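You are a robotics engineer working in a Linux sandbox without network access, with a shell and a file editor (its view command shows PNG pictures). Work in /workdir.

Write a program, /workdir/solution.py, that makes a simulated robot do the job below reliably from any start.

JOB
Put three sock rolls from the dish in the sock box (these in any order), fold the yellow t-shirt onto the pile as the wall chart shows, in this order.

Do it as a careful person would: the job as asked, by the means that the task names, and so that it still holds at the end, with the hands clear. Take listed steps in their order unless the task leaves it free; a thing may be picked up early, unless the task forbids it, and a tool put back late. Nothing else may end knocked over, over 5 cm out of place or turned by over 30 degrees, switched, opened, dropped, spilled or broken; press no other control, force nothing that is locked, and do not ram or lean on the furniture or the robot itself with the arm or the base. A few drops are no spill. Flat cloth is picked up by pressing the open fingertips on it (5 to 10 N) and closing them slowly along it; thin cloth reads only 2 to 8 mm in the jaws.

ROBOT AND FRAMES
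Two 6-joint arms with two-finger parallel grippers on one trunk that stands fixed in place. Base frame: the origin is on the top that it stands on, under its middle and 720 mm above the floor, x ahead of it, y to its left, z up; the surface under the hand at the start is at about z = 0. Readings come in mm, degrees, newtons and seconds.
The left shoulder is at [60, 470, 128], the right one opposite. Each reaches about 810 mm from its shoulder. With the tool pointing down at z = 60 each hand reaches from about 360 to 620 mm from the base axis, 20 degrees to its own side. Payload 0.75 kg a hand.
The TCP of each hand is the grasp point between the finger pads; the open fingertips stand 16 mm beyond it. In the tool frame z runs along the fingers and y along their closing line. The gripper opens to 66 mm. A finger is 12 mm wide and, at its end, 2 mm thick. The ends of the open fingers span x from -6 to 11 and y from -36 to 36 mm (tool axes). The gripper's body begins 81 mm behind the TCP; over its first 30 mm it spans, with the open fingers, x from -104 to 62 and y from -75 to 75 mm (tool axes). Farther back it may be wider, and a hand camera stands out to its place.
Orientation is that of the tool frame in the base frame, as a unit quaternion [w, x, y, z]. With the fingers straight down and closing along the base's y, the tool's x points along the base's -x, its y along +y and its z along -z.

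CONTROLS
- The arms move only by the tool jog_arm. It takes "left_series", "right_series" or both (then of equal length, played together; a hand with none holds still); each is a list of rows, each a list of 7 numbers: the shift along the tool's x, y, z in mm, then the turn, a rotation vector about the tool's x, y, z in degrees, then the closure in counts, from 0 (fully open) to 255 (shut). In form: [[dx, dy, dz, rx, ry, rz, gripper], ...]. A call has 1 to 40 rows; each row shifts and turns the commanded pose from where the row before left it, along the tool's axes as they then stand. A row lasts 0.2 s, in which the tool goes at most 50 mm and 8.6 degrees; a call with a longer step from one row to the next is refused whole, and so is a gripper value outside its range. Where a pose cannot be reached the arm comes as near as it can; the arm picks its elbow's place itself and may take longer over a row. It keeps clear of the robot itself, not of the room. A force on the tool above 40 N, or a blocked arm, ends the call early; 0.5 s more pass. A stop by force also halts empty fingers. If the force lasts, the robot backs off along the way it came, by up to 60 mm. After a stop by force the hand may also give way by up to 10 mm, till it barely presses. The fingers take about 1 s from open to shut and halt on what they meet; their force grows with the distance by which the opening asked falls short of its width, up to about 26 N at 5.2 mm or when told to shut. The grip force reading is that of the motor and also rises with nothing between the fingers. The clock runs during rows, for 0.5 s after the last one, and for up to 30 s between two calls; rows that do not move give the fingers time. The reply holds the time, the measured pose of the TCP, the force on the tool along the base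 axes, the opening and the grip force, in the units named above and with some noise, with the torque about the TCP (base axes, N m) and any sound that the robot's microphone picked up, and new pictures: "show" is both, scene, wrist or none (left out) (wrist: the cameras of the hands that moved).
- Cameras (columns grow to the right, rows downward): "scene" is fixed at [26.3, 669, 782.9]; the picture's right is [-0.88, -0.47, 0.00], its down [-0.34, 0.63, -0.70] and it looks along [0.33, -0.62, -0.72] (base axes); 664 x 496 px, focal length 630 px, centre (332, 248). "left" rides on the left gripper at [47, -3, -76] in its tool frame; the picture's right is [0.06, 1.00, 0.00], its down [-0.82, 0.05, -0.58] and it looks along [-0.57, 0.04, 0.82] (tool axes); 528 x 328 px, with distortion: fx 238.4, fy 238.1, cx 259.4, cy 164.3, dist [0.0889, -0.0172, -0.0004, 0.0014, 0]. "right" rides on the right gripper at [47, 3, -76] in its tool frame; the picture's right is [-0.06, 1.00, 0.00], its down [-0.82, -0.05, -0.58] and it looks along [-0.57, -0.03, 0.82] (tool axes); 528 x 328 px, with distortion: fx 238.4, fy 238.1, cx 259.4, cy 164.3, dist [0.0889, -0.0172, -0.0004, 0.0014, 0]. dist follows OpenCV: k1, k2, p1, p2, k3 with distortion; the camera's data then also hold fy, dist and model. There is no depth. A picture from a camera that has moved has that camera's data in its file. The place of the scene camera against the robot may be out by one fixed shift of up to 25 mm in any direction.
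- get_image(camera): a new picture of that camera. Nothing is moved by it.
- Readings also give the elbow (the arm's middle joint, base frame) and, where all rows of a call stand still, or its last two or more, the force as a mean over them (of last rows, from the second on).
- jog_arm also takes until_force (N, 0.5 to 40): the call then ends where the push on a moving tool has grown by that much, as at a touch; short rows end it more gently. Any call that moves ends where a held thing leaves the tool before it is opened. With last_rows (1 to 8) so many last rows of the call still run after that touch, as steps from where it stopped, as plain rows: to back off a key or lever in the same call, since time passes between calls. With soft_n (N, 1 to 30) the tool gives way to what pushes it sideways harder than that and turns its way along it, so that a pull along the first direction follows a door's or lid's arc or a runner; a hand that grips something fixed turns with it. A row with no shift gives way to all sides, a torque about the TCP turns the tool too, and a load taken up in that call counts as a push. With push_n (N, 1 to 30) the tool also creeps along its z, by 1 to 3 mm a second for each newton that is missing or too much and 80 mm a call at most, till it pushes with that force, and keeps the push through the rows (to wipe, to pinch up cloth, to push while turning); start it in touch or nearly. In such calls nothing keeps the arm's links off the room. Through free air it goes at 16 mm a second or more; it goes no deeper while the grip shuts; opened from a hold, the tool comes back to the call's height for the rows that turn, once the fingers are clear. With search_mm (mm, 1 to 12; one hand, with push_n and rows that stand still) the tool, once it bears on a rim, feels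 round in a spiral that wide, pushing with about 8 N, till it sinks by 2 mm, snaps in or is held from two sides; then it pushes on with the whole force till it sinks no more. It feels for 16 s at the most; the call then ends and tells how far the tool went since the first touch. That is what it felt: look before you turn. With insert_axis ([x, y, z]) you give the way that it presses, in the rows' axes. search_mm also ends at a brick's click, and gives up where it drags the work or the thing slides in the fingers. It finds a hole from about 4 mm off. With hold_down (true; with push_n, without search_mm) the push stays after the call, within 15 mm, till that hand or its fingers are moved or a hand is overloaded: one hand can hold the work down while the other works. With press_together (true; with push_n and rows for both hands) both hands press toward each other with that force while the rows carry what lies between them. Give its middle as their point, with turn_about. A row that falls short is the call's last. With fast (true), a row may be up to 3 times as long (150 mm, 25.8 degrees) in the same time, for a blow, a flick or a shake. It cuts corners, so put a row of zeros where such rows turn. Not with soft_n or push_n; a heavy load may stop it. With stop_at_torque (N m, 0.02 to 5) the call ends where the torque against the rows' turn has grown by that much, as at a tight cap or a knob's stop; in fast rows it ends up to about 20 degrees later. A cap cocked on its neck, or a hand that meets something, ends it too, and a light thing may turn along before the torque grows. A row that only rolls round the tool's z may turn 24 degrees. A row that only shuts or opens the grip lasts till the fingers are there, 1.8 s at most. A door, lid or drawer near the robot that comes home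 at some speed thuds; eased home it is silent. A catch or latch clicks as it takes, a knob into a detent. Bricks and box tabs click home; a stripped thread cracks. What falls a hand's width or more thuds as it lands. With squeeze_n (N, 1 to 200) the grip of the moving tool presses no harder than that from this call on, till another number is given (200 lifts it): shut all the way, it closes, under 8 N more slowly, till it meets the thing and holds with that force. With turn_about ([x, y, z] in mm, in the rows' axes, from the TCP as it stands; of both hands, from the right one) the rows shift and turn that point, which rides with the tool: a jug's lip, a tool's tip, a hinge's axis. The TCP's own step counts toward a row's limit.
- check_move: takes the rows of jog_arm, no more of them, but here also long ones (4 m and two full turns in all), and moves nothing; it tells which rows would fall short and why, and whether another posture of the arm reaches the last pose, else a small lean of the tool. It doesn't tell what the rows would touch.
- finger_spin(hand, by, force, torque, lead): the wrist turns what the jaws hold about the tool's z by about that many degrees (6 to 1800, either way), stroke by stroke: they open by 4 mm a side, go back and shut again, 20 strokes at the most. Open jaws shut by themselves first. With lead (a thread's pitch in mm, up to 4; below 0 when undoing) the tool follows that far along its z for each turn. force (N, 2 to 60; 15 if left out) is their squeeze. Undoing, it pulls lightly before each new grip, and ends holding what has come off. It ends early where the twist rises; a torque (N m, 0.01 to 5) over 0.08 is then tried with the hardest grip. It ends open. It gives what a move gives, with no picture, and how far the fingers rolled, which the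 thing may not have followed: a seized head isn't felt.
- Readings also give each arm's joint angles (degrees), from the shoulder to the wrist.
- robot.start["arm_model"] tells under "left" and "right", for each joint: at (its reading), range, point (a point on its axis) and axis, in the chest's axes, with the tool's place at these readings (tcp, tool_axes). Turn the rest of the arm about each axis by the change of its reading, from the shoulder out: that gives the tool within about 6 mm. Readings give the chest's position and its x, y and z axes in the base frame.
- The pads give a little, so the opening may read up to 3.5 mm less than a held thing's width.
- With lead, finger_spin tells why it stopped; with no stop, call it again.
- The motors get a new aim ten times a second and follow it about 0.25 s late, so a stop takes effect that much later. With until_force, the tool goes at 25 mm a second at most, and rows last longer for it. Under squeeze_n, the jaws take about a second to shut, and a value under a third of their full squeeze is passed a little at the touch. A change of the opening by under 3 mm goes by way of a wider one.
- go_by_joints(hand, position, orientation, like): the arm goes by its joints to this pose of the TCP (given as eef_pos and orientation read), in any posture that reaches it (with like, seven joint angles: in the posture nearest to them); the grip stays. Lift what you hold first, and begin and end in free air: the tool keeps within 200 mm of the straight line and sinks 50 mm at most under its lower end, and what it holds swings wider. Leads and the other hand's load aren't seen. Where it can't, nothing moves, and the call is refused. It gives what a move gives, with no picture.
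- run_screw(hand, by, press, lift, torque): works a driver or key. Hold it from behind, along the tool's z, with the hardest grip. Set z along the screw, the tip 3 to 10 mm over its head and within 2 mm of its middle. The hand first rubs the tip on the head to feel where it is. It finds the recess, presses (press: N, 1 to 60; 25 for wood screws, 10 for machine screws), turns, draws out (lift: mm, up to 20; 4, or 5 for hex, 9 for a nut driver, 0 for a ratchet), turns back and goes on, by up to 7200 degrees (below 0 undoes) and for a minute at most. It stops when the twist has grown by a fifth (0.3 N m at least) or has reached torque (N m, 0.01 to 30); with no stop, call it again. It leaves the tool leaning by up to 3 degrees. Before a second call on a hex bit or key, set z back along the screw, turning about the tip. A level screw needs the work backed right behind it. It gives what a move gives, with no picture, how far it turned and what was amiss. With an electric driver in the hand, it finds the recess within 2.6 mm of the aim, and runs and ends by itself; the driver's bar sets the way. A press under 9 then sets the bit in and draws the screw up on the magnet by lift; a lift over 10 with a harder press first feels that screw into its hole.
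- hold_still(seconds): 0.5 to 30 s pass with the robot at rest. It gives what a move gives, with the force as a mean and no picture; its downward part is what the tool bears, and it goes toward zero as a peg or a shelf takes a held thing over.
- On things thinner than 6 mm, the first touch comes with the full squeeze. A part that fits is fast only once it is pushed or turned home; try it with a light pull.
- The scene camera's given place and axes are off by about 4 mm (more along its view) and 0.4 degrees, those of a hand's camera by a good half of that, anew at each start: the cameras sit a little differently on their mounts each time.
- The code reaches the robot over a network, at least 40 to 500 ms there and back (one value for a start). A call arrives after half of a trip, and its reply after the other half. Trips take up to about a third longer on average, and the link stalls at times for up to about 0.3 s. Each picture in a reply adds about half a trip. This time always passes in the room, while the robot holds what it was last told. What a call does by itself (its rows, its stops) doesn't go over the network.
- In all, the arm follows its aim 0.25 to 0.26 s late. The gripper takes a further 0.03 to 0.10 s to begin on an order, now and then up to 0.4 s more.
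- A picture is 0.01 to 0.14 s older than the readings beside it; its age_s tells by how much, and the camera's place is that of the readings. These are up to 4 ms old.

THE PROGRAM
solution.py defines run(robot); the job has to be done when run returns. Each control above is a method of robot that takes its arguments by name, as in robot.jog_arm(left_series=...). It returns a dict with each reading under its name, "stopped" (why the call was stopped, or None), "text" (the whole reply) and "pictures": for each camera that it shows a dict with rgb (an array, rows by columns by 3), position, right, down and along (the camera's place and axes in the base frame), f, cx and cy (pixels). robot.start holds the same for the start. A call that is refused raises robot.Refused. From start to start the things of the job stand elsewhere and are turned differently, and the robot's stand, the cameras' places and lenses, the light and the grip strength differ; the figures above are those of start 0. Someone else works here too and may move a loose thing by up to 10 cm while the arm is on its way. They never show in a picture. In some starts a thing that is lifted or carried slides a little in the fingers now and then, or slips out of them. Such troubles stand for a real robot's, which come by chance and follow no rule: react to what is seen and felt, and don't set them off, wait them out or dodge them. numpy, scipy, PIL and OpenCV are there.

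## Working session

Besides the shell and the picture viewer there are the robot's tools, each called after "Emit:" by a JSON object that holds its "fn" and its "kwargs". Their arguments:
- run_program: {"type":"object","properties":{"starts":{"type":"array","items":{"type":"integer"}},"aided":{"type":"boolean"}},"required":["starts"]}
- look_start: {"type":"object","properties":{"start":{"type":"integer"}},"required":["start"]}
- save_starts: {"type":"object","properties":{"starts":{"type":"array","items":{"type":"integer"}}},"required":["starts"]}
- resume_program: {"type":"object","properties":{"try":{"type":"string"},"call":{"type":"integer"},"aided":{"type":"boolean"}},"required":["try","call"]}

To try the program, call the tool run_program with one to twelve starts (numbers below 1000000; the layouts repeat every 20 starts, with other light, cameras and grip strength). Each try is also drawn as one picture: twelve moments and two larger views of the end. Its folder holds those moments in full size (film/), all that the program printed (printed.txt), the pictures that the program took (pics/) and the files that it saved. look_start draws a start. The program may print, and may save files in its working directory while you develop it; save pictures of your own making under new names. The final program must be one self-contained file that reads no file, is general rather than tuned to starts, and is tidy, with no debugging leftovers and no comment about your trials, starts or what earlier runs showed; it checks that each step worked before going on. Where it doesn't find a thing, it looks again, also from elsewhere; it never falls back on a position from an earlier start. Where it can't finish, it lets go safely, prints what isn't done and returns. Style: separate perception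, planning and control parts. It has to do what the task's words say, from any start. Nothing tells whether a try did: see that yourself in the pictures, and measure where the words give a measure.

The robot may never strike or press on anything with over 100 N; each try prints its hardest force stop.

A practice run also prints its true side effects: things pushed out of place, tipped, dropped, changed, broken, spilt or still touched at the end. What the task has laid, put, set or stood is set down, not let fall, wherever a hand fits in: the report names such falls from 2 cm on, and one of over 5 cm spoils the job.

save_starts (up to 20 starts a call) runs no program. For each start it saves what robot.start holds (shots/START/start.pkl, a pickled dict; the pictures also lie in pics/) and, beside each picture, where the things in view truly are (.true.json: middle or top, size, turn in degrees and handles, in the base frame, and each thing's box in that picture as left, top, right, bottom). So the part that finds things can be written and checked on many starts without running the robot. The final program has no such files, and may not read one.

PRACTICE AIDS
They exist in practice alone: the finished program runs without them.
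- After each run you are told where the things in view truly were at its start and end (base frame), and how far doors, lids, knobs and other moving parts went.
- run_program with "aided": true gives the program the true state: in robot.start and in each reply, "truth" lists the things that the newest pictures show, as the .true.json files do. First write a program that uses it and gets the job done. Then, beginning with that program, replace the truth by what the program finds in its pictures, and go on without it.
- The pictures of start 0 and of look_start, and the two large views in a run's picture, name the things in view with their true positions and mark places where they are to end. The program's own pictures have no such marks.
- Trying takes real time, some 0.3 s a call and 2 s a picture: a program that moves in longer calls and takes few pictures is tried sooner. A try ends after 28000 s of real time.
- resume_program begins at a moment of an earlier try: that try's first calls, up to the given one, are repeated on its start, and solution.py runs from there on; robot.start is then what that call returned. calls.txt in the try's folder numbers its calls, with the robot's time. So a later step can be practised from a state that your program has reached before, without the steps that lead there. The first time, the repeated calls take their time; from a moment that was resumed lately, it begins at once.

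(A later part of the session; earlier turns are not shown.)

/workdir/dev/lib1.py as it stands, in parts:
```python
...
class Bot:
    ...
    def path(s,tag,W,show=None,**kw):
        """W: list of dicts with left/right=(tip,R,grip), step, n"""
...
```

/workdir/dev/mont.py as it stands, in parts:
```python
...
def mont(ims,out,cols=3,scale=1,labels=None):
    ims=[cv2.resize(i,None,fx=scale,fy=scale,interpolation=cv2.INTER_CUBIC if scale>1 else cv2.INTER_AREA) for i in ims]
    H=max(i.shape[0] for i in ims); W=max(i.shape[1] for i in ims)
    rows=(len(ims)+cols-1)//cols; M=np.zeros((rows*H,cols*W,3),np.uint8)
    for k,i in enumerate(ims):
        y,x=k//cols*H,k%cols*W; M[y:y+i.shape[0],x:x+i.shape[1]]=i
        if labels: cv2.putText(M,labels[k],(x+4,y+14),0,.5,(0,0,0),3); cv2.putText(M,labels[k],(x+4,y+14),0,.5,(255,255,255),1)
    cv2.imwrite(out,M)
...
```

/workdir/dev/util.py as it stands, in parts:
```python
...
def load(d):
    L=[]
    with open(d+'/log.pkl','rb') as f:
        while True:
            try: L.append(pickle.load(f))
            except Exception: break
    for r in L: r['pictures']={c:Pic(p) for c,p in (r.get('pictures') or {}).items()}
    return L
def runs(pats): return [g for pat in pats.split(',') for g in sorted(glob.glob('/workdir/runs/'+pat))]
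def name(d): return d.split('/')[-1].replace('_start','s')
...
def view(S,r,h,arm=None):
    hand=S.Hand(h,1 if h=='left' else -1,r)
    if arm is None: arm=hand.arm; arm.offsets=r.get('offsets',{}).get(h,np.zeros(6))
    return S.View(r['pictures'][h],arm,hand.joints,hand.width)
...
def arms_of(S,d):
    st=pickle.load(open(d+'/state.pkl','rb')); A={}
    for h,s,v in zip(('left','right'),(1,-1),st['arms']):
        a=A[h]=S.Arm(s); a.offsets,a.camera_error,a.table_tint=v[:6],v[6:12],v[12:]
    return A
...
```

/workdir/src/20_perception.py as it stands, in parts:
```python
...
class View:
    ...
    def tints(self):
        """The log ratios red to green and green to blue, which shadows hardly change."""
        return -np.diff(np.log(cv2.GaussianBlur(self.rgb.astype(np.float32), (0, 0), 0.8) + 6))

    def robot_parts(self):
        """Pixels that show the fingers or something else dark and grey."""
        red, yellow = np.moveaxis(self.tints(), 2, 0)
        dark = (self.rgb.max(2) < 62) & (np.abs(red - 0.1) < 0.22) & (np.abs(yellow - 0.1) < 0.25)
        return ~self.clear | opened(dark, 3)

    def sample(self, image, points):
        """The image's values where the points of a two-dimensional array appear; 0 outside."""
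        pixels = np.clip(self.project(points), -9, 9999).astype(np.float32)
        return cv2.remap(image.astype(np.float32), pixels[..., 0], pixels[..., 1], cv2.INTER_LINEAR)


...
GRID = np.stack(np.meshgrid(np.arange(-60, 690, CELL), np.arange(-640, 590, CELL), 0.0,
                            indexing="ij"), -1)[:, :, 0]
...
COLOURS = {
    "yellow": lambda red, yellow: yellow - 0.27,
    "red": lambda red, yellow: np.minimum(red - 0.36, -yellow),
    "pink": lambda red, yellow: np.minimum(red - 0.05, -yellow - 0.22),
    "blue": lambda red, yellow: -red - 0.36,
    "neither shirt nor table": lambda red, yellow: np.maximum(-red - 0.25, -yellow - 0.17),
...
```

View /workdir/tmp/m.png

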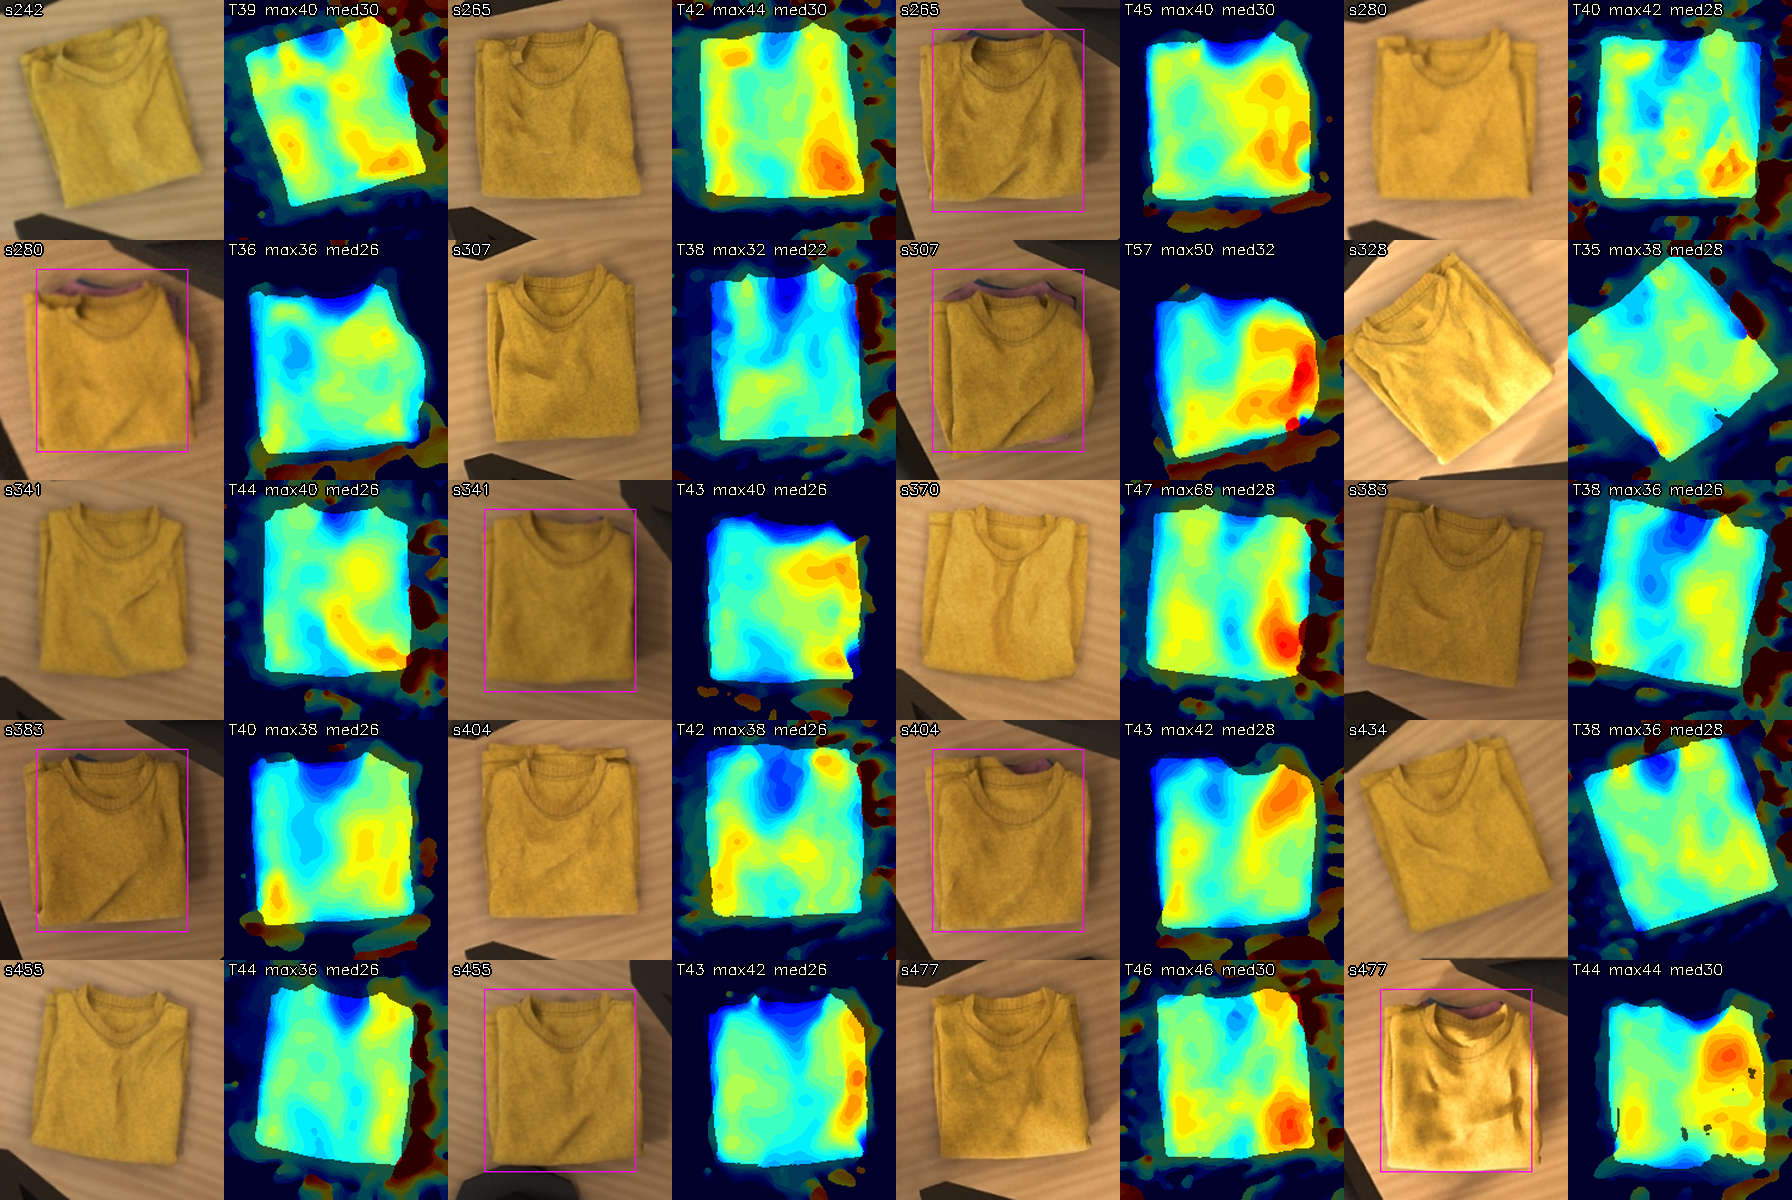

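```bash
cd /workdir && for s in 242 370 434 455 265; do echo == $s; grep -A22 "^PACKET 0" runs/020_start$s/log.txt | sed -e 's/| l [^|]*|/|/' | cut -c1-150 | grep -v img; done; cat dev/util.py | head -60
```

```text
== 242
PACKET 0 [204.1 180.    4.7 100.9  38.7  29.8   2.6 -16. ]
142 approach.settle r18 t284.2 real1306  | r [ 304 -152   56] e[-2  1  1] F[2 0 3] w44.0
143 scoop.settle r4 t285.8 real1307  | r [ 306 -146   27] e[2 1 1] F[2 1 3] w44.0
144 stack.scoop r6 t287.8 real1318  | r [ 303 -140   12] e[0 1 4] F[ 0 -4 13] w44.0
145 stack.scoop r8 t291.1 real1353  | r [ 304 -138    7] e[0 4 4] F[ 2  2 11] w5.0
146 stack r3 t292.5 real1367  | r [ 304 -137   21] e[0 1 1] F[ 4  5 -3] w4.7
SCOOP 4.7
147 stack.withdraw r9 t295.1 real1386  | r [ 307 -162   88] e[-2  0 -2] F[-5 -5 -1] w23.6
148 approach.settle r12 t298.4 real1389  | r [ 303 -149   56] e[-2  2  0] F[0 1 3] w49.0
149 scoop.settle r4 t300.0 real1390  | r [ 306 -145   29] e[2 0 2] F[2 1 4] w49.0
150 stack.scoop r6 t302.0 real1401  | r [ 303 -138   14] e[1 0 4] F[-1 -6 17] w48.7
151 scoop.press r3 t303.4 real1409  | r [ 303 -138   14] e[1 0 2] F[ 0 -4 15] w48.4
152 scoop.press r3 t304.8 real1419  | r [ 303 -138   14] e[1 0 0] F[ 1 -1 10] w48.4
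153 stack.scoop r8 t307.2 real1440  | r [ 303 -138    9] e[1 0 2] F[ 0 -2  7] w7.8
154 stack r3 t309.2 real1460  | r [ 303 -137   18] e[ 0  0 -2] F[ 4  5 -3] w5.0
SCOOP 5.0
155 stack.withdraw r9 t311.9 real1476  | r [ 307 -162   88] e[-2 -1 -2] F[-4 -6 -2] w23.6
156 approach.settle r12 t315.1 real1479  | r [ 303 -148   57] e[-2  1 -1] F[1 0 3] w53.9
157 scoop.settle r4 t316.7 real1480  | r [ 306 -143   29] e[ 2 -1  0] F[1 1 2] w53.9
158 stack.scoop r6 t318.8 real1486  | r [ 303 -135   15] e[1 1 4] F[ 0 -5 14] w53.6
159 scoop.press r3 t320.2 real1487  | r [ 303 -135   15] e[1 1 3] F[ 2 -2 15] w53.3
160 scoop.press r3 t321.6 real1489  | r [ 303 -135   15] e[1 1 1] F[ 3  0 10] w53.0
161 stack.scoop r8 t324.0 real1510  | r [ 302 -133    8] e[ 0 -1  1] F[-2 -4  8] w5.6
== 370
PACKET 0 [206.7 197.4   8.7  98.8  47.9  28.9   2.3   0. ]
149 approach.settle r18 t295.2 real1357  | r [ 301 -165   57] e[-1  0  2] F[ 0 -1  1] w44.5
150 scoop.settle r4 t296.8 real1362  | r [ 302 -158   26] e[1 1 0] F[2 0 3] w44.5
151 stack.scoop r6 t298.8 real1380  | r [ 298 -154   13] e[0 0 4] F[-1 -5 16] w44.1
152 scoop.press r3 t300.3 real1392  | r [ 298 -154   13] e[0 0 2] F[ 0 -3 13] w43.7
153 stack.scoop r8 t308.8 real1462  | r [ 297 -155    5] e[-2 -1  0] F[0 0 3] w2.3
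154 stack r3 t310.3 real1473  | r [ 297 -157   20] e[-1 -1  0] F[ 5  3 -2] w2.3
SCOOP 2.3
155 stack.withdraw r9 t312.9 real1485  | r [ 301 -180   89] e[-2 -1 -1] F[-3 -6 -1] w24.3
156 approach.settle r12 t316.3 real1488  | r [ 299 -163   58] e[-3  0  1] F[2 0 2] w49.0
157 scoop.settle r4 t317.9 real1491  | r [ 300 -158   27] e[ 0 -1 -1] F[2 0 4] w49.0
158 stack.scoop r6 t319.9 real1505  | r [ 297 -151   14] e[-1  0  4] F[-3 -8 16] w48.6
159 scoop.press r3 t321.4 real1521  | r [ 297 -151   14] e[-1  0  2] F[-2 -6 18] w48.3
160 scoop.press r3 t322.8 real1536  | r [ 298 -151   14] e[-1  0  0] F[-5 -4 10] w48.3
161 stack.scoop r8 t325.3 real1557  | r [ 298 -150    8] e[0 0 1] F[-1 -1  7] w4.6
162 stack r3 t326.8 real1570  | r [ 300 -150   20] e[2 0 0] F[2 2 0] w3.8
SCOOP 3.8
163 stack.withdraw r9 t329.6 real1585  | r [ 305 -173   88] e[ 2  0 -2] F[-2 -6 -1] w23.9
164 approach.settle r12 t332.9 real1588  | r [ 304 -158   57] e[ 3  2 -1] F[0 0 3] w54.3
165 scoop.settle r4 t334.6 real1590  | r [ 299 -156   29] e[-1 -1  0] F[2 0 4] w54.3
166 stack.scoop r6 t336.6 real1598  | r [ 298 -150   15] e[ 0 -1  4] F[-1 -6 17] w54.0
167 scoop.press r3 t338.1 real1605  | r [ 298 -150   15] e[ 0 -1  2] F[ 0 -5 14] w53.6
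168 scoop.press r3 t339.5 real1612  | r [ 298 -150   15] e[ 0 -1  1] F[ 0 -3  9] w53.6
== 434
PACKET 0 [206.1 190.7   2.8 100.6  33.8  27.1   2.8   6. ]
138 approach.settle r16 t246.2 real1163  | r [ 381 -160   65] e[ 0 -1  9] F[1 1 3] w43.6
139 scoop.settle r4 t247.7 real1166  | r [ 382 -152   25] e[ 0  1 -2] F[2 0 3] w43.6
140 stack.scoop r6 t249.5 real1178  | r [ 381 -147   12] e[-2  1  4] F[-5 -7 11] w44.0
141 stack.scoop r8 t258.0 real1260  | r [ 382 -145    5] e[-1  4  2] F[-1  0  7] w6.4
142 stack r3 t259.8 real1280  | r [ 382 -143   17] e[-1  2 -3] F[ 5  3 -2] w3.2
SCOOP 3.2
143 stack.withdraw r10 t262.4 real1292  | r [ 375 -166   87] e[-2  3 -3] F[-4 -5 -2] w24.6
144 approach.settle r12 t265.5 real1295  | r [ 381 -158   55] e[ 0 -1 -1] F[2 1 3] w49.2
145 scoop.settle r4 t266.9 real1297  | r [ 383 -149   29] e[0 3 1] F[1 1 4] w49.2
146 stack.scoop r6 t268.7 real1306  | r [ 383 -144   14] e[-1  1  4] F[-5 -9 17] w49.8
147 scoop.press r3 t269.9 real1314  | r [ 383 -144   14] e[-1  1  2] F[-5 -7 14] w49.4
148 stack.scoop r8 t272.1 real1330  | r [ 384 -143    6] e[-1  1  1] F[-1 -1  4] w3.6
149 stack r3 t273.4 real1341  | r [ 384 -142   19] e[ 0  1 -1] F[ 6  4 -3] w3.4
SCOOP 3.4
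150 stack.withdraw r11 t276.2 real1359  | r [ 375 -166   87] e[-3  0 -3] F[-6 -6 -1] w24.2
151 approach.settle r12 t279.3 real1362  | r [ 380 -153   58] e[-1  2  0] F[1 0 3] w54.6
152 scoop.settle r4 t280.7 real1363  | r [ 384 -150   28] e[ 0 -1 -1] F[2 2 3] w54.6
153 stack.scoop r6 t282.5 real1374  | r [ 384 -143   15] e[0 0 4] F[-3 -5 10] w54.8
154 stack.scoop r8 t284.8 real1395  | r [ 385 -138    8] e[0 1 5] F[-3 -2  8] w4.2
155 stack r3 t286.0 real1408  | r [ 386 -140   20] e[ 1 -1  0] F[ 6  4 -2] w4.2
SCOOP 4.2
156 stack.withdraw r10 t288.6 real1424  | r [ 379 -163   87] e[-1 -1 -3] F[-6 -4 -1] w24.2
== 455
PACKET 0 [211.5 183.3   9.7  97.6  35.8  25.7   2.1  -4. ]
143 approach.settle r18 t292.9 real1333  | r [ 299 -152   60] e[1 3 5] F[0 0 2] w44.1
144 scoop.settle r4 t294.5 real1336  | r [ 298 -151   28] e[ 1 -2  2] F[1 0 3] w44.1
145 stack.scoop r6 t296.6 real1350  | r [ 296 -144   10] e[0 0 2] F[-1 -4 12] w43.5
146 stack.scoop r8 t300.1 real1388  | r [ 296 -141    7] e[0 4 4] F[-1  2 10] w10.7
147 stack r3 t301.6 real1408  | r [ 296 -142   18] e[ 0 -2 -2] F[ 2  3 -1] w9.3
SCOOP 9.3
148 stack r26 t307.8 real1476  | r [ 322 -515   68] e[1 2 0] F[ 4 -1 -1] w9.0
149 stack.withdraw r7 t310.1 real1499  | r [ 327 -526  138] e[1 1 0] F[ 0  0 -4] w27.5
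150 inspect r24 t315.8 real1505  | r [ 322 -421  348] e[-1 -1  1] F[ 1 -1 -3] w64.7
152 inspect r4 t318.0 real1508  | r [ 381 -371  324] e[-2  2 -2] F[-5  0 -4] w64.7
154 inspect r3 t320.0 real1510  | r [ 339 -406  341] e[ 0  1 -4] F[4 1 4] w64.7
OBLONG [ 297.7 -445.2] [ 25.  207.  191.1  10.5 -14.5]
PACKET 42.0 [207.  191.1  10.5  97.5  41.1  25.8   3.2  -8. ]
156 snap end  
    truth [[368, -362, 50], [396, -455, 51], [323, -510, 56], [259, -418, 54], [392, -412, 46]] top 85.0 c [293.0, -452.0, 54.0]
RESULT [ 4.1 -3.2  1.7]
157 approach.settle r25 t327.3 real1518  | r [ 327 -429  117] e[-2  1 -1] F[0 1 3] w64.7
158 take_off.pinch r7 t329.6 real1532  | r [ 332 -431   48] e[ 2 -1  1] F[0 1 5] w43.8
159 pinch.press r3 t331.0 real1556  | r [ 333 -431   46] e[3 0 5] F[-4 -1 19] w44.1
== 265
PACKET 0 [210.2 189.3  10.   98.   43.6  30.1   3.1   4. ]
146 approach.settle r18 t259.9 real1278  | r [ 374 -153   56] e[-1  1  1] F[1 0 3] w44.0
147 scoop.settle r4 t261.4 real1282  | r [ 376 -148   28] e[1 1 1] F[1 0 3] w44.0
148 stack.scoop r6 t263.3 real1294  | r [ 376 -143   14] e[1 0 6] F[-3 -7 19] w43.8
149 scoop.press r3 t264.6 real1303  | r [ 376 -143   14] e[1 0 3] F[ 0 -4 15] w43.8
150 scoop.press r3 t265.8 real1312  | r [ 376 -143   14] e[1 0 1] F[ 1 -2 12] w43.5
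151 stack.scoop r8 t273.9 real1398  | r [ 375 -142   11] e[0 2 3] F[0 0 7] w8.0
152 stack r3 t275.2 real1411  | r [ 375 -143   18] e[ 0 -1 -2] F[ 4  3 -4] w7.5
SCOOP 7.5
153 stack r24 t280.7 real1465  | r [ 374 -512   69] e[0 2 1] F[ 6 -2  0] w7.2
154 stack.withdraw r7 t282.8 real1480  | r [ 372 -523  139] e[-3  2  1] F[-1  0 -4] w27.5
155 inspect r21 t287.7 real1484  | r [ 407 -410  348] e[-2  1  0] F[ 2 -1 -2] w64.2
157 inspect r4 t289.5 real1486  | r [ 467 -364  326] e[-2  0  0] F[-5 -1 -6] w64.2
159 inspect r3 t291.0 real1488  | r [ 422 -398  343] e[-2  1 -1] F[6 1 4] w64.2
OBLONG [ 377.5 -434.9] [  1.4 198.5 199.4   9.6 -12.7]
PACKET 42.0 [198.5 199.4   9.6  98.7  41.1  30.    2.8  -2. ]
161 snap end  
    truth [[468, -380, 50], [448, -474, 56], [334, -476, 55], [362, -429, 47], [468, -451, 43]] top 87.0 c [363.0, -440.0, 56.0]
RESULT [-0.5  0.2  1.3]
162 approach.settle r22 t296.8 real1496  | r [ 411 -433  121] e[-2  1  3] F[0 0 4] w64.2
import pickle,numpy as np,cv2,glob,re,json,sys
sys.path.insert(0,'/workdir')
from scipy.spatial.transform import Rotation as Rot
np.set_printoptions(precision=1,suppress=True,linewidth=220)
class Pic(dict):
    def __getitem__(s,k):
        v=dict.__getitem__(s,k)
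        return cv2.imdecode(v,1) if k=='rgb' and v.ndim<3 else v
def load(d):
    L=[]
    with open(d+'/log.pkl','rb') as f:
        while True:
            try: L.append(pickle.load(f))
            except Exception: break
    for r in L: r['pictures']={c:Pic(p) for c,p in (r.get('pictures') or {}).items()}
    return L
def runs(pats): return [g for pat in pats.split(',') for g in sorted(glob.glob('/workdir/runs/'+pat))]
def name(d): return d.split('/')[-1].replace('_start','s')
def truth0(d):
    s=int(d.split('start')[-1])%20; T={}
    for f in glob.glob(f'/workdir/shots/{s}/pics/*.true.json'):
        for t in json.load(open(f))['things']: T[(t['name'],str(t.get('centre')))]=t
    return list(T.values())
def q2R(q): return Rot.from_quat([q[1],q[2],q[3],q[0]]).as_matrix()
def camR(p): return np.array([p['right'],p['down'],p['along']]).T
def D(p): return np.array(p.get('dist',np.zeros(5)),float)
def project(p,P):
    c=(np.asarray(P,float)-p['position'])@camR(p); z=np.maximum(c[...,2],1e-3); x=c[...,0]/z; y=c[...,1]/z
    k1,k2,p1,p2,k3=D(p); r2=np.minimum(x*x+y*y,3); g=1+k1*r2+k2*r2*r2
    xd=x*g+2*p1*x*y+p2*(r2+2*x*x); yd=y*g+p1*(r2+2*y*y)+2*p2*x*y
    uv=np.stack([xd*p['f']+p['cx'],yd*p.get('fy',p['f'])+p['cy']],-1); uv[(c[...,2]<1)|(r2>=3)]=-1e4
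    return uv
def top(p,x0=-50,x1=750,y0=-650,y1=650,res=2,z=0):
    X,Y=np.meshgrid(np.arange(x1,x0,-res),np.arange(y1,y0,-res),indexing='ij')
    uv=project(p,np.stack([X,Y,X*0+z],-1)).astype(np.float32)
    return cv2.remap(p['rgb'][...,::-1],uv[...,0],uv[...,1],cv2.INTER_CUBIC)
def view(S,r,h,arm=None):
    hand=S.Hand(h,1 if h=='left' else -1,r)
    if arm is None: arm=hand.arm; arm.offsets=r.get('offsets',{}).get(h,np.zeros(6))
    return S.View(r['pictures'][h],arm,hand.joints,hand.width)
def fixed(r,h):
    """picture with calibrated camera place"""
    from kin import fk,ik
    p=Pic(r['pictures'][h])
    if h=='scene' or 'offsets' not in r: return p
    q=ik(h,np.array(r[h+'_eef_pos']),q2R(r[h+'_orientation'])); P0,R0=fk(h,q); P1,R1=fk(h,q+r['offsets'][h]); M=R1@R0.T
    p['position']=P1+M@(p['position']-P0)
    for k in('right','down','along'): p[k]=M@p[k]
    return p
def arms_of(S,d):
    st=pickle.load(open(d+'/state.pkl','rb')); A={}
    for h,s,v in zip(('left','right'),(1,-1),st['arms']):
        a=A[h]=S.Arm(s); a.offsets,a.camera_error,a.table_tint=v[:6],v[6:12],v[12:]
    return A
def looks(S,d):
    """(n, [left,right] views, truth) for each overview look"""
    L=load(d); A=arms_of(S,d)
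    for i,r in enumerate(L):
        if re.match('snap look',r['tag']) and 'left' in L[i-2]['pictures'] and 'right' in L[i-1]['pictures']:
            T=[t for q in L[i-2:i+1] for t in q.get('truth') or [] if 'yellow' in t['name']]
```

```bash
cd /workdir && python3 dev/show.py '020_start242,020_start370,020_start434,020_start328' 4 0.9 'top:snap look:-1:' 'top:snap end' 'right:find_pile'
```

```text
16
```

View /workdir/tmp/m.png

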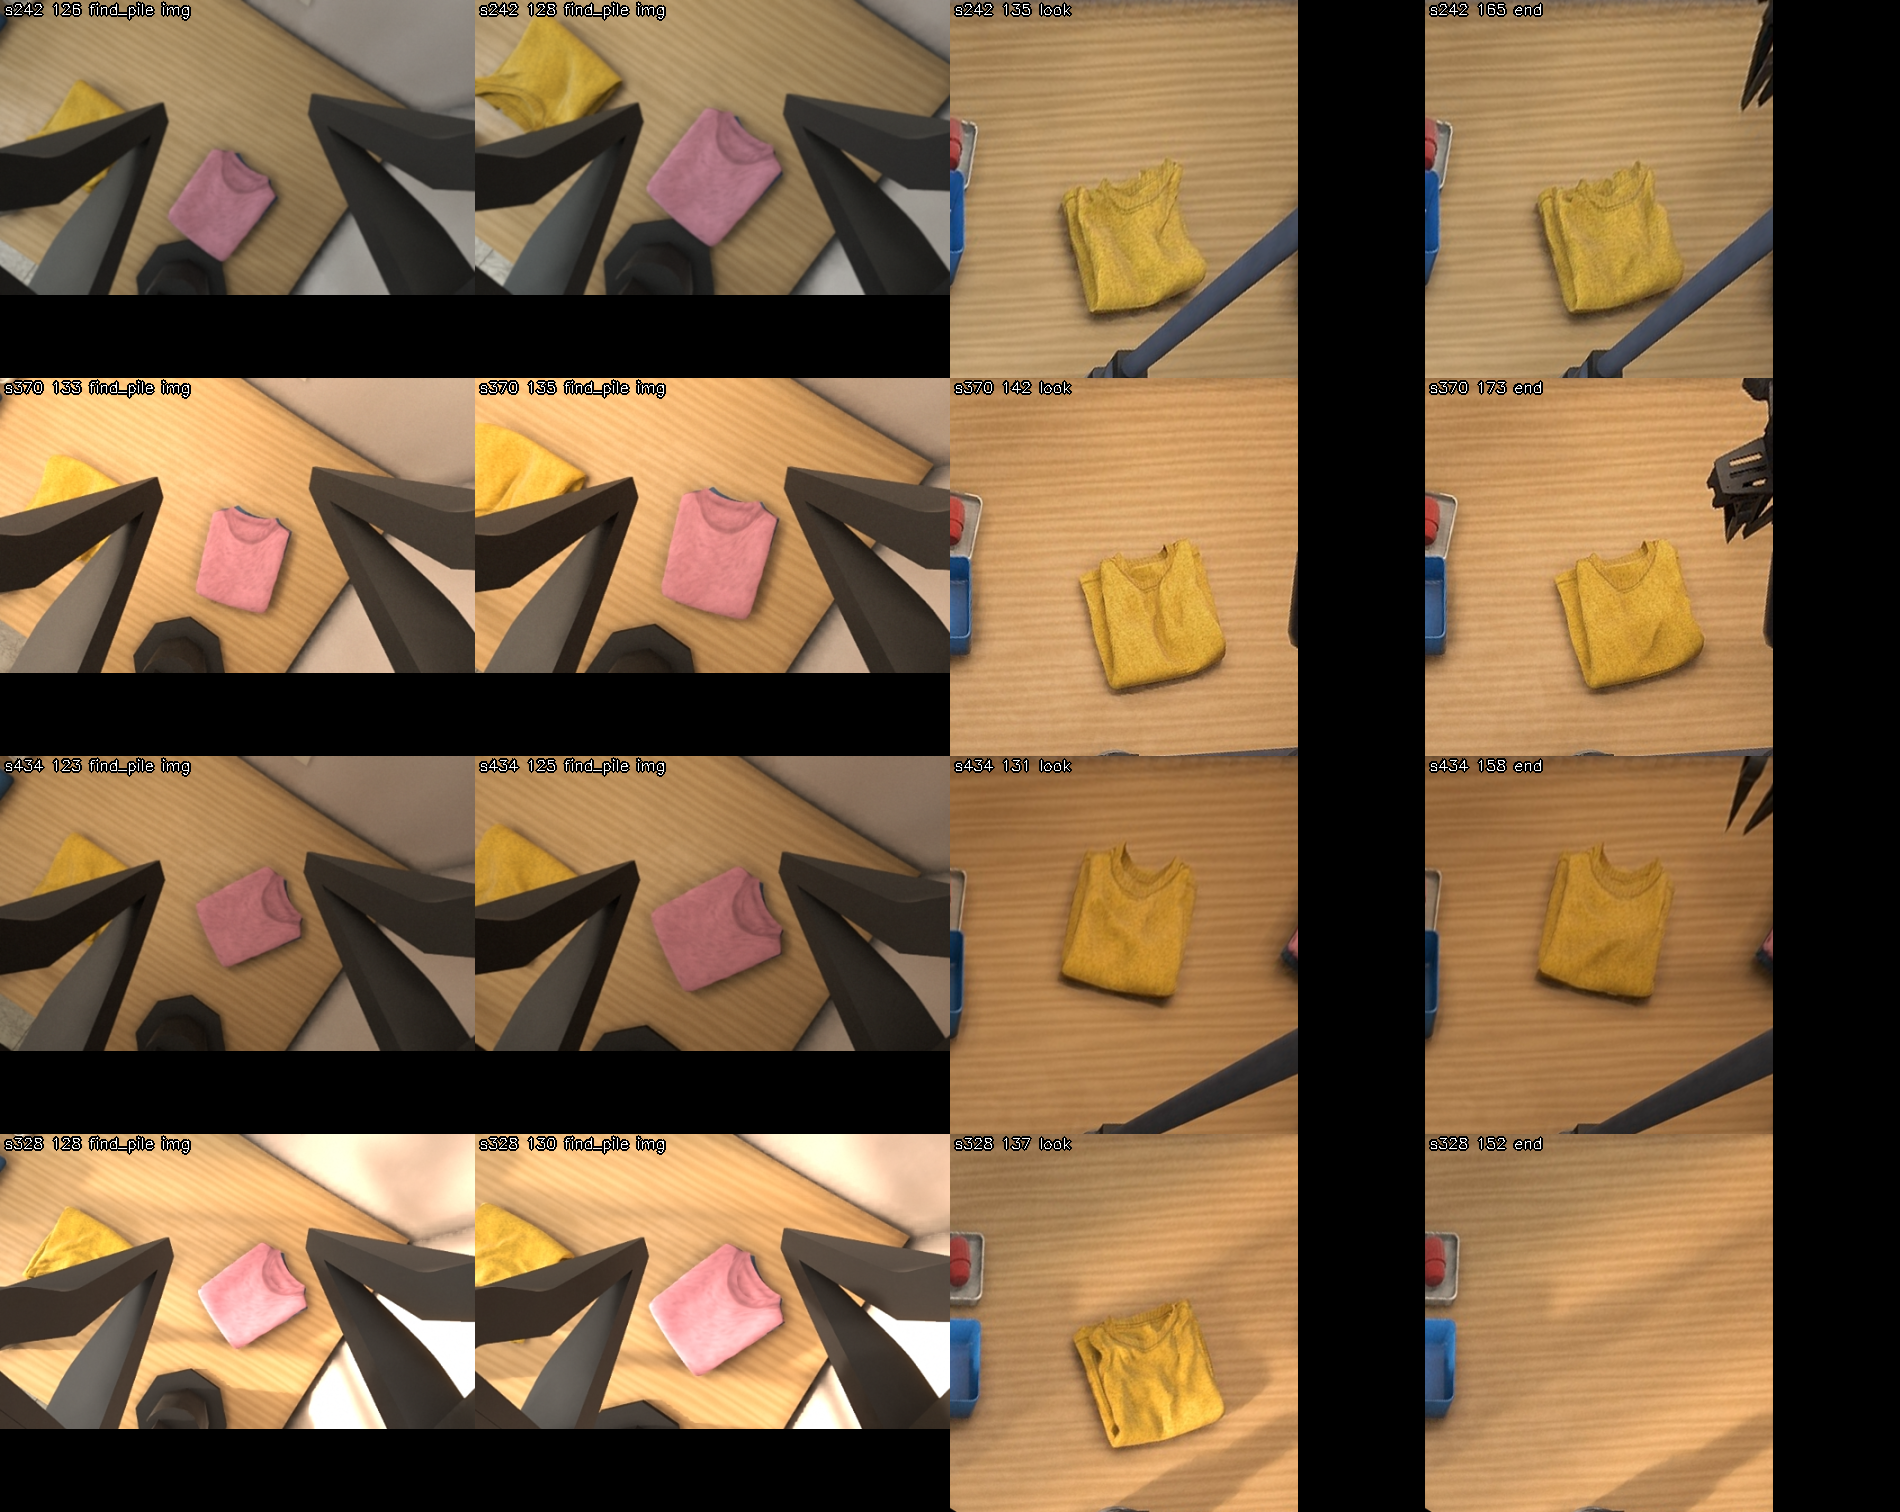

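```bash
cd /workdir && for d in runs/020*; do echo $d; grep -E "^OBLONG|^pile|^body" $d/log.txt | cut -c1-75 | head -12 | tr -s ' ' | tr '\n' ';' | sed 's/OBLONG//g;s/np.float64//g' ; echo; done
cat > dev/clip.py <<'E'
import sys; sys.path.insert(0,'/workdir/dev')
from util import *; import solution as S
for d in runs('020*,019*,018*,017*'):
    try: L=load(d); A=arms_of(S,d)
    except Exception: continue
    out=[]
    for r in L:
        for h in ('left','right'):
            if h in r['pictures'] and re.search('look img|inspect|pile',r['tag']):
                v=view(S,r,h,A[h]); g=S.GRID[80:350:2,30:500:2]; s=v.sample(v.rgb,g); out.append([(s[...,k]>=252).sum()*16 for k in range(3)]+[r['n']])
    out=np.array(out); print(name(d),out.max(0)[:3],out[out[:,1].argmax(),3],A['right'].table_tint.round(2)*100)
E
python3 dev/clip.py
```

```text
runs/020_start242
body [144.9 -76.4 0. ] 1.0 3.9 0.0; [348.1 -74.3] [ 1.5 425.7 173.8 9.2 -12.4]; [227.1 -82.6] [175.4 203.9 178.9 6. -7.2];pile [ 286.6 -436.9 0. ] -1.311445881821328 ((215.629187260538; [293.9 -65.5] [ 13.6 204.6 177. 4.9 -7.8]; [291.4 -64.5] [ 13.1 204.1 180. 4.7 -5.8];
runs/020_start265
body [142.3 -60.1 0. ] 1.3 2.2 0.0; [348.2 -54.2] [ 1.8 431.1 174. 9.9 -12.8]; [225.1 -60.6] [-176.9 209.7 181. 8.7 -11.4];pile [ 378. -435.1 0. ] 0.09268113878636086 ((215.99894096382; [381.6 -65.7] [ 1.8 209.4 182. 7.8 -13.1]; [376.1 -63.9] [ 3.3 210.2 189.3 10. -9.9]; [ 377.5 -434.9] [ 1.4 198.5 199.4 9.6 -12.7];
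runs/020_start280
body [136. -61.7 0. ] -0.8 2.7 0.0;body [136.8 -50. 0. ] 2.4 2.7 0.0; [343.5 -42.5] [ 3.1 429.5 183.2 12.3 -22.8]; [228.6 -48.3] [-179. 204.1 199.6 7.2 -9.1];pile [ 377.4 -457. 0. ] -11.756122580025021 ((215.75161009458; [420.3 -64.1] [-13.3 207.6 202.2 13.2 -9.7]; [418.9 -60.7] [-13.3 208.9 198.8 15.8 -6.5]; [ 372.9 -459.7] [ -7.1 201. 208.2 11.6 -27. ];
runs/020_start307
body [138.5 -66. 0. ] -0.8 1.7 0.0; [342.4 -68. ] [ 2.6 426.9 175.3 10.2 -14.3]; [220.8 -66.6] [-176.5 207.1 186.4 5.1 -9.9];pile [ 375.6 -448.5 0. ] -11.617211545483315 ((212.49985852087; [414. -66.1] [ -9.1 209.5 186.2 10.7 -13.4]; [411.7 -65.3] [ -9.2 208.6 181.4 14.1 -10.4]; [ 370.2 -450.7] [ -8. 187.6 198.5 12.5 -19.8];body [142.8 -69.8 0. ] 1.1 1.6 0.0;
runs/020_start328
body [140.1 -62.8 0. ] -0.1 3.0 0.0; [348.3 -55.8] [ 1.3 424.9 184.1 10.6 -20.5]; [230.2 -59.3] [-177.5 213.2 191.3 12.3 -10.7];pile [ 405.5 -446.2 0. ] 161.69423069633785 ((203.245867508493; [280.9 -66. ] [ 17.9 205.8 190.1 6.8 -25.5]; [278.2 -64.6] [ 17.4 204.4 189.4 6. -12.9];
runs/020_start341
body [136. -67.3 0. ] -1.5 2.2 0.0;body [140.3 -62.7 0. ] 2.3 2.6 0.0; [347. -54.3] [ 3.1 428.7 174. 8. -7.2]; [227.3 -65. ] [-177.5 209.4 180. 4.5 -14.1];pile [ 399. -445.3 0. ] 17.622900066330942 ((214.901812465933; [278.4 -62.8] [ 18.5 209. 179.4 6.9 -12.7]; [278.9 -61.3] [ 18.9 207.6 180.5 11.1 -13.3]; [ 401.9 -442.9] [ 19.1 206.9 186.1 14.9 -13.9];
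runs/020_start370
body [143.1 -48.3 0. ] 1.9 1.8 0.0; [341.8 -44.9] [ 3.9 434.2 185.3 9. -22.7]; [222.9 -59.6] [-175.9 206.6 194.7 4.5 -10. ];pile [ 350.5 -445.2 0. ] 18.400202402377715 ((215.214721436844; [284.2 -69.8] [ 14.4 207.6 193.4 6.5 -9.9]; [282.9 -65.4] [ 14.2 206.7 197.4 8.7 -8. ];
runs/020_start383
body [137. -61.8 0. ] -1.7 2.6 0.0;body [139.6 -59.5 0. ] 1.1 2.5 0.0; [347.1 -52.9] [ 5.6 433.1 190.7 14.4 -25.7]; [230.9 -64.9] [-174.6 208.2 197.7 4.2 -11. ];pile [ 420.1 -436.6 0. ] -4.973143991970346 ((215.133300145824; [423.5 -67.9] [-16.5 209.3 197.2 5.5 -13. ]; [420.5 -65.9] [-15.9 208.6 196.3 7.3 -8.7]; [ 422.9 -433.5] [ -2.2 205.1 195.8 8.5 -12.2];
runs/020_start404
body [140.3 -64.5 0. ] -1.4 2.5 0.0;body [132.2 -63.6 0. ] -1.5 3.0 0.0; [323.4 -70.2] [ 4.7 432.1 183.9 13.6 -17.3]; [194. -71.8] [-169.9 218.3 194.8 4.1 -14.7];pile [ 355.3 -435.9 0. ] -13.613511023758065 ((215.02856606495; [409.8 -67.7] [-14. 215.6 195.1 5.3 -15.8]; [408.1 -65.1] [-13.2 213.5 191.6 5.5 -14.5]; [ 356.8 -438. ] [-10.9 212.2 196.1 5.1 -25.9];
runs/020_start434
body [140.7 -63.3 0. ] 0.4 2.4 0.0; [342.6 -61.8] [ 4.4 432.1 182. 9.7 -26. ]; [225.8 -69.5] [179.9 207.7 195.2 3. -10. ];pile [ 399.4 -436.7 0. ] -29.703610997304622 ((216.58405815051; [410.7 -68.4] [-13.4 210.2 193.8 3. -9. ]; [408.2 -66.5] [-12.9 206.1 190.7 2.8 -5.8];
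runs/020_start455
body [137.5 -62.4 0. ] 1.7 3.4 0.0; [337.7 -56.1] [ 1.6 431.2 177.2 10.7 -10.4]; [212.1 -60.4] [-176.5 208.6 183.7 2.8 -11.9];pile [ 292.6 -443.9 0. ] 23.392878742848154 ((214.962971646535; [278.2 -67.1] [ 15.6 210.2 183.8 6.1 -10. ]; [280. -66.2] [ 15.6 211.5 183.3 9.7 -7. ]; [ 297.7 -445.2] [ 25. 207. 191.1 10.5 -14.5];body [143.1 -71.6 0. ] 4.1 28.6 0.13;
runs/020_start477
body [137.9 -66. 0. ] 0.8 2.8 0.0; [336. -65.6] [ 5.2 426. 174.8 10.8 -13.1]; [218.2 -74.6] [-177.7 206.1 180.5 8. -8.1];pile [ 404.1 -455. 0. ] -16.78592566758607 ((213.621260820053; [410.7 -68.2] [-11.1 207.2 182.9 5.8 -8.8]; [408.6 -65.3] [-11.3 204.5 183.9 5.4 -6.1]; [ 403.3 -458.4] [-13.8 200.5 190.2 8.2 -16.9];
020s242 [0 0 0] 32 [17. 34.]
020s265 [0 0 0] 32 [25. 39.]
020s280 [63360     0     0] 32 [28. 41.]
020s307 [26944     0     0] 32 [26. 44.]
020s328 [144944    912      0] 109 [23. 38.]
020s341 [0 0 0] 32 [26. 40.]
020s370 [156544      0      0] 32 [27. 44.]
020s383 [16  0  0] 32 [29. 38.]
020s404 [0 0 0] 32 [28. 39.]
020s434 [0 0 0] 32 [27. 44.]
020s455 [0 0 0] 32 [24. 35.]
020s477 [32320   144     0] 151 [29. 43.]
019s100 [0 0 0] 32 [23. 39.]
019s101 [0 0 0] 32 [28. 39.]
019s102 [49920    16     0] 114 [28. 41.]
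019s103 [0 0 0] 32 [32. 41.]
019s104 [117776   1184      0] 404 [25. 36.]
019s105 [4000    0    0] 32 [31. 43.]
019s106 [5504    0    0] 32 [35. 45.]
019s107 [0 0 0] 32 [32. 45.]
019s96 [0 0 0] 32 [30. 41.]
019s97 [283168 193040   5872] 391 [10. 37.]
019s98 [0 0 0] 32 [23. 37.]
019s99 [2176    0    0] 32 [26. 40.]
018s84 [29840     0     0] 32 [29. 42.]
018s85 [0 0 0] 32 [31. 40.]
018s86 [0 0 0] 32 [27. 40.]
018s87 [17072     0     0] 32 [27. 43.]
018s88 [250656   1312      0] 32 [27. 40.]
018s89 [656   0   0] 32 [27. 39.]
018s90 [368   0   0] 32 [25. 36.]
018s91 [0 0 0] 32 [24. 39.]
018s92 [4608    0    0] 32 [24. 35.]
018s93 [3776    0    0] 32 [24. 39.]
018s94 [0 0 0] 32 [24. 33.]
018s95 [0 0 0] 32 [25. 43.]
017s64 [19520     0     0] 32 [24. 40.]
017s65 [0 0 0] 32 [25. 36.]
017s66 [0 0 0] 32 [27. 43.]
017s67 [34352     0     0] 32 [29. 39.]
017s68 [0 0 0] 32 [27. 38.]
017s69 [0 0 0] 32 [30. 45.]
017s70 [80  0  0] 32 [27. 36.]
017s71 [25872     0     0] 32 [25. 41.]
017s72 [3712    0    0] 32 [24. 40.]
017s74 [0 0 0] 32 [31. 41.]
017s77 [8000    0    0] 32 [28. 37.]
017s80 [800   0   0] 32 [30. 45.]
```

```bash
cd /workdir && cat > dev/masks.py <<'E'
import sys; sys.path.insert(0,'/workdir/dev')
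from util import *; import solution as S; from mont import mont
ims=[];lab=[]
COL={'yellow':(0,0,0),'pink':(255,0,255),'red':(0,255,0),'blue':(255,255,0)}
for d in runs(sys.argv[1]):
    L=load(d); A=arms_of(S,d)
    for a in sys.argv[2:]:
        t,sl=a.split(':',1); R=[(r,h) for r in L for h in('left','right') if h in r['pictures'] and re.search(t,f"{r['n']} {r['tag']}")]
        for r,h in eval(f'R[{sl}]'):
            v=view(S,r,h,A[h]); im=v.rgb[...,::-1].copy()
            for c,k in COL.items():
                m=(S.colour_score(v,c) if hasattr(S,'colour_score') else S.COLOURS[c](*np.moveaxis(v.tints()-v.arm.table_tint,2,0)))>0
                cv2.drawContours(im,cv2.findContours((m&~v.robot_parts()).astype(np.uint8),cv2.RETR_LIST,1)[0],-1,k,1)
            ims.append(im); lab.append(f"{name(d)} {r['n']}")
mont(ims,'/workdir/tmp/m.png',4,0.95,lab)
E
python3 dev/masks.py '019_start97,020_start328,018_start88,019_start104' 'look img:1:12:6' 'find_pile:1:2' 'inspect:-1:'
```

```text
(no output)
```

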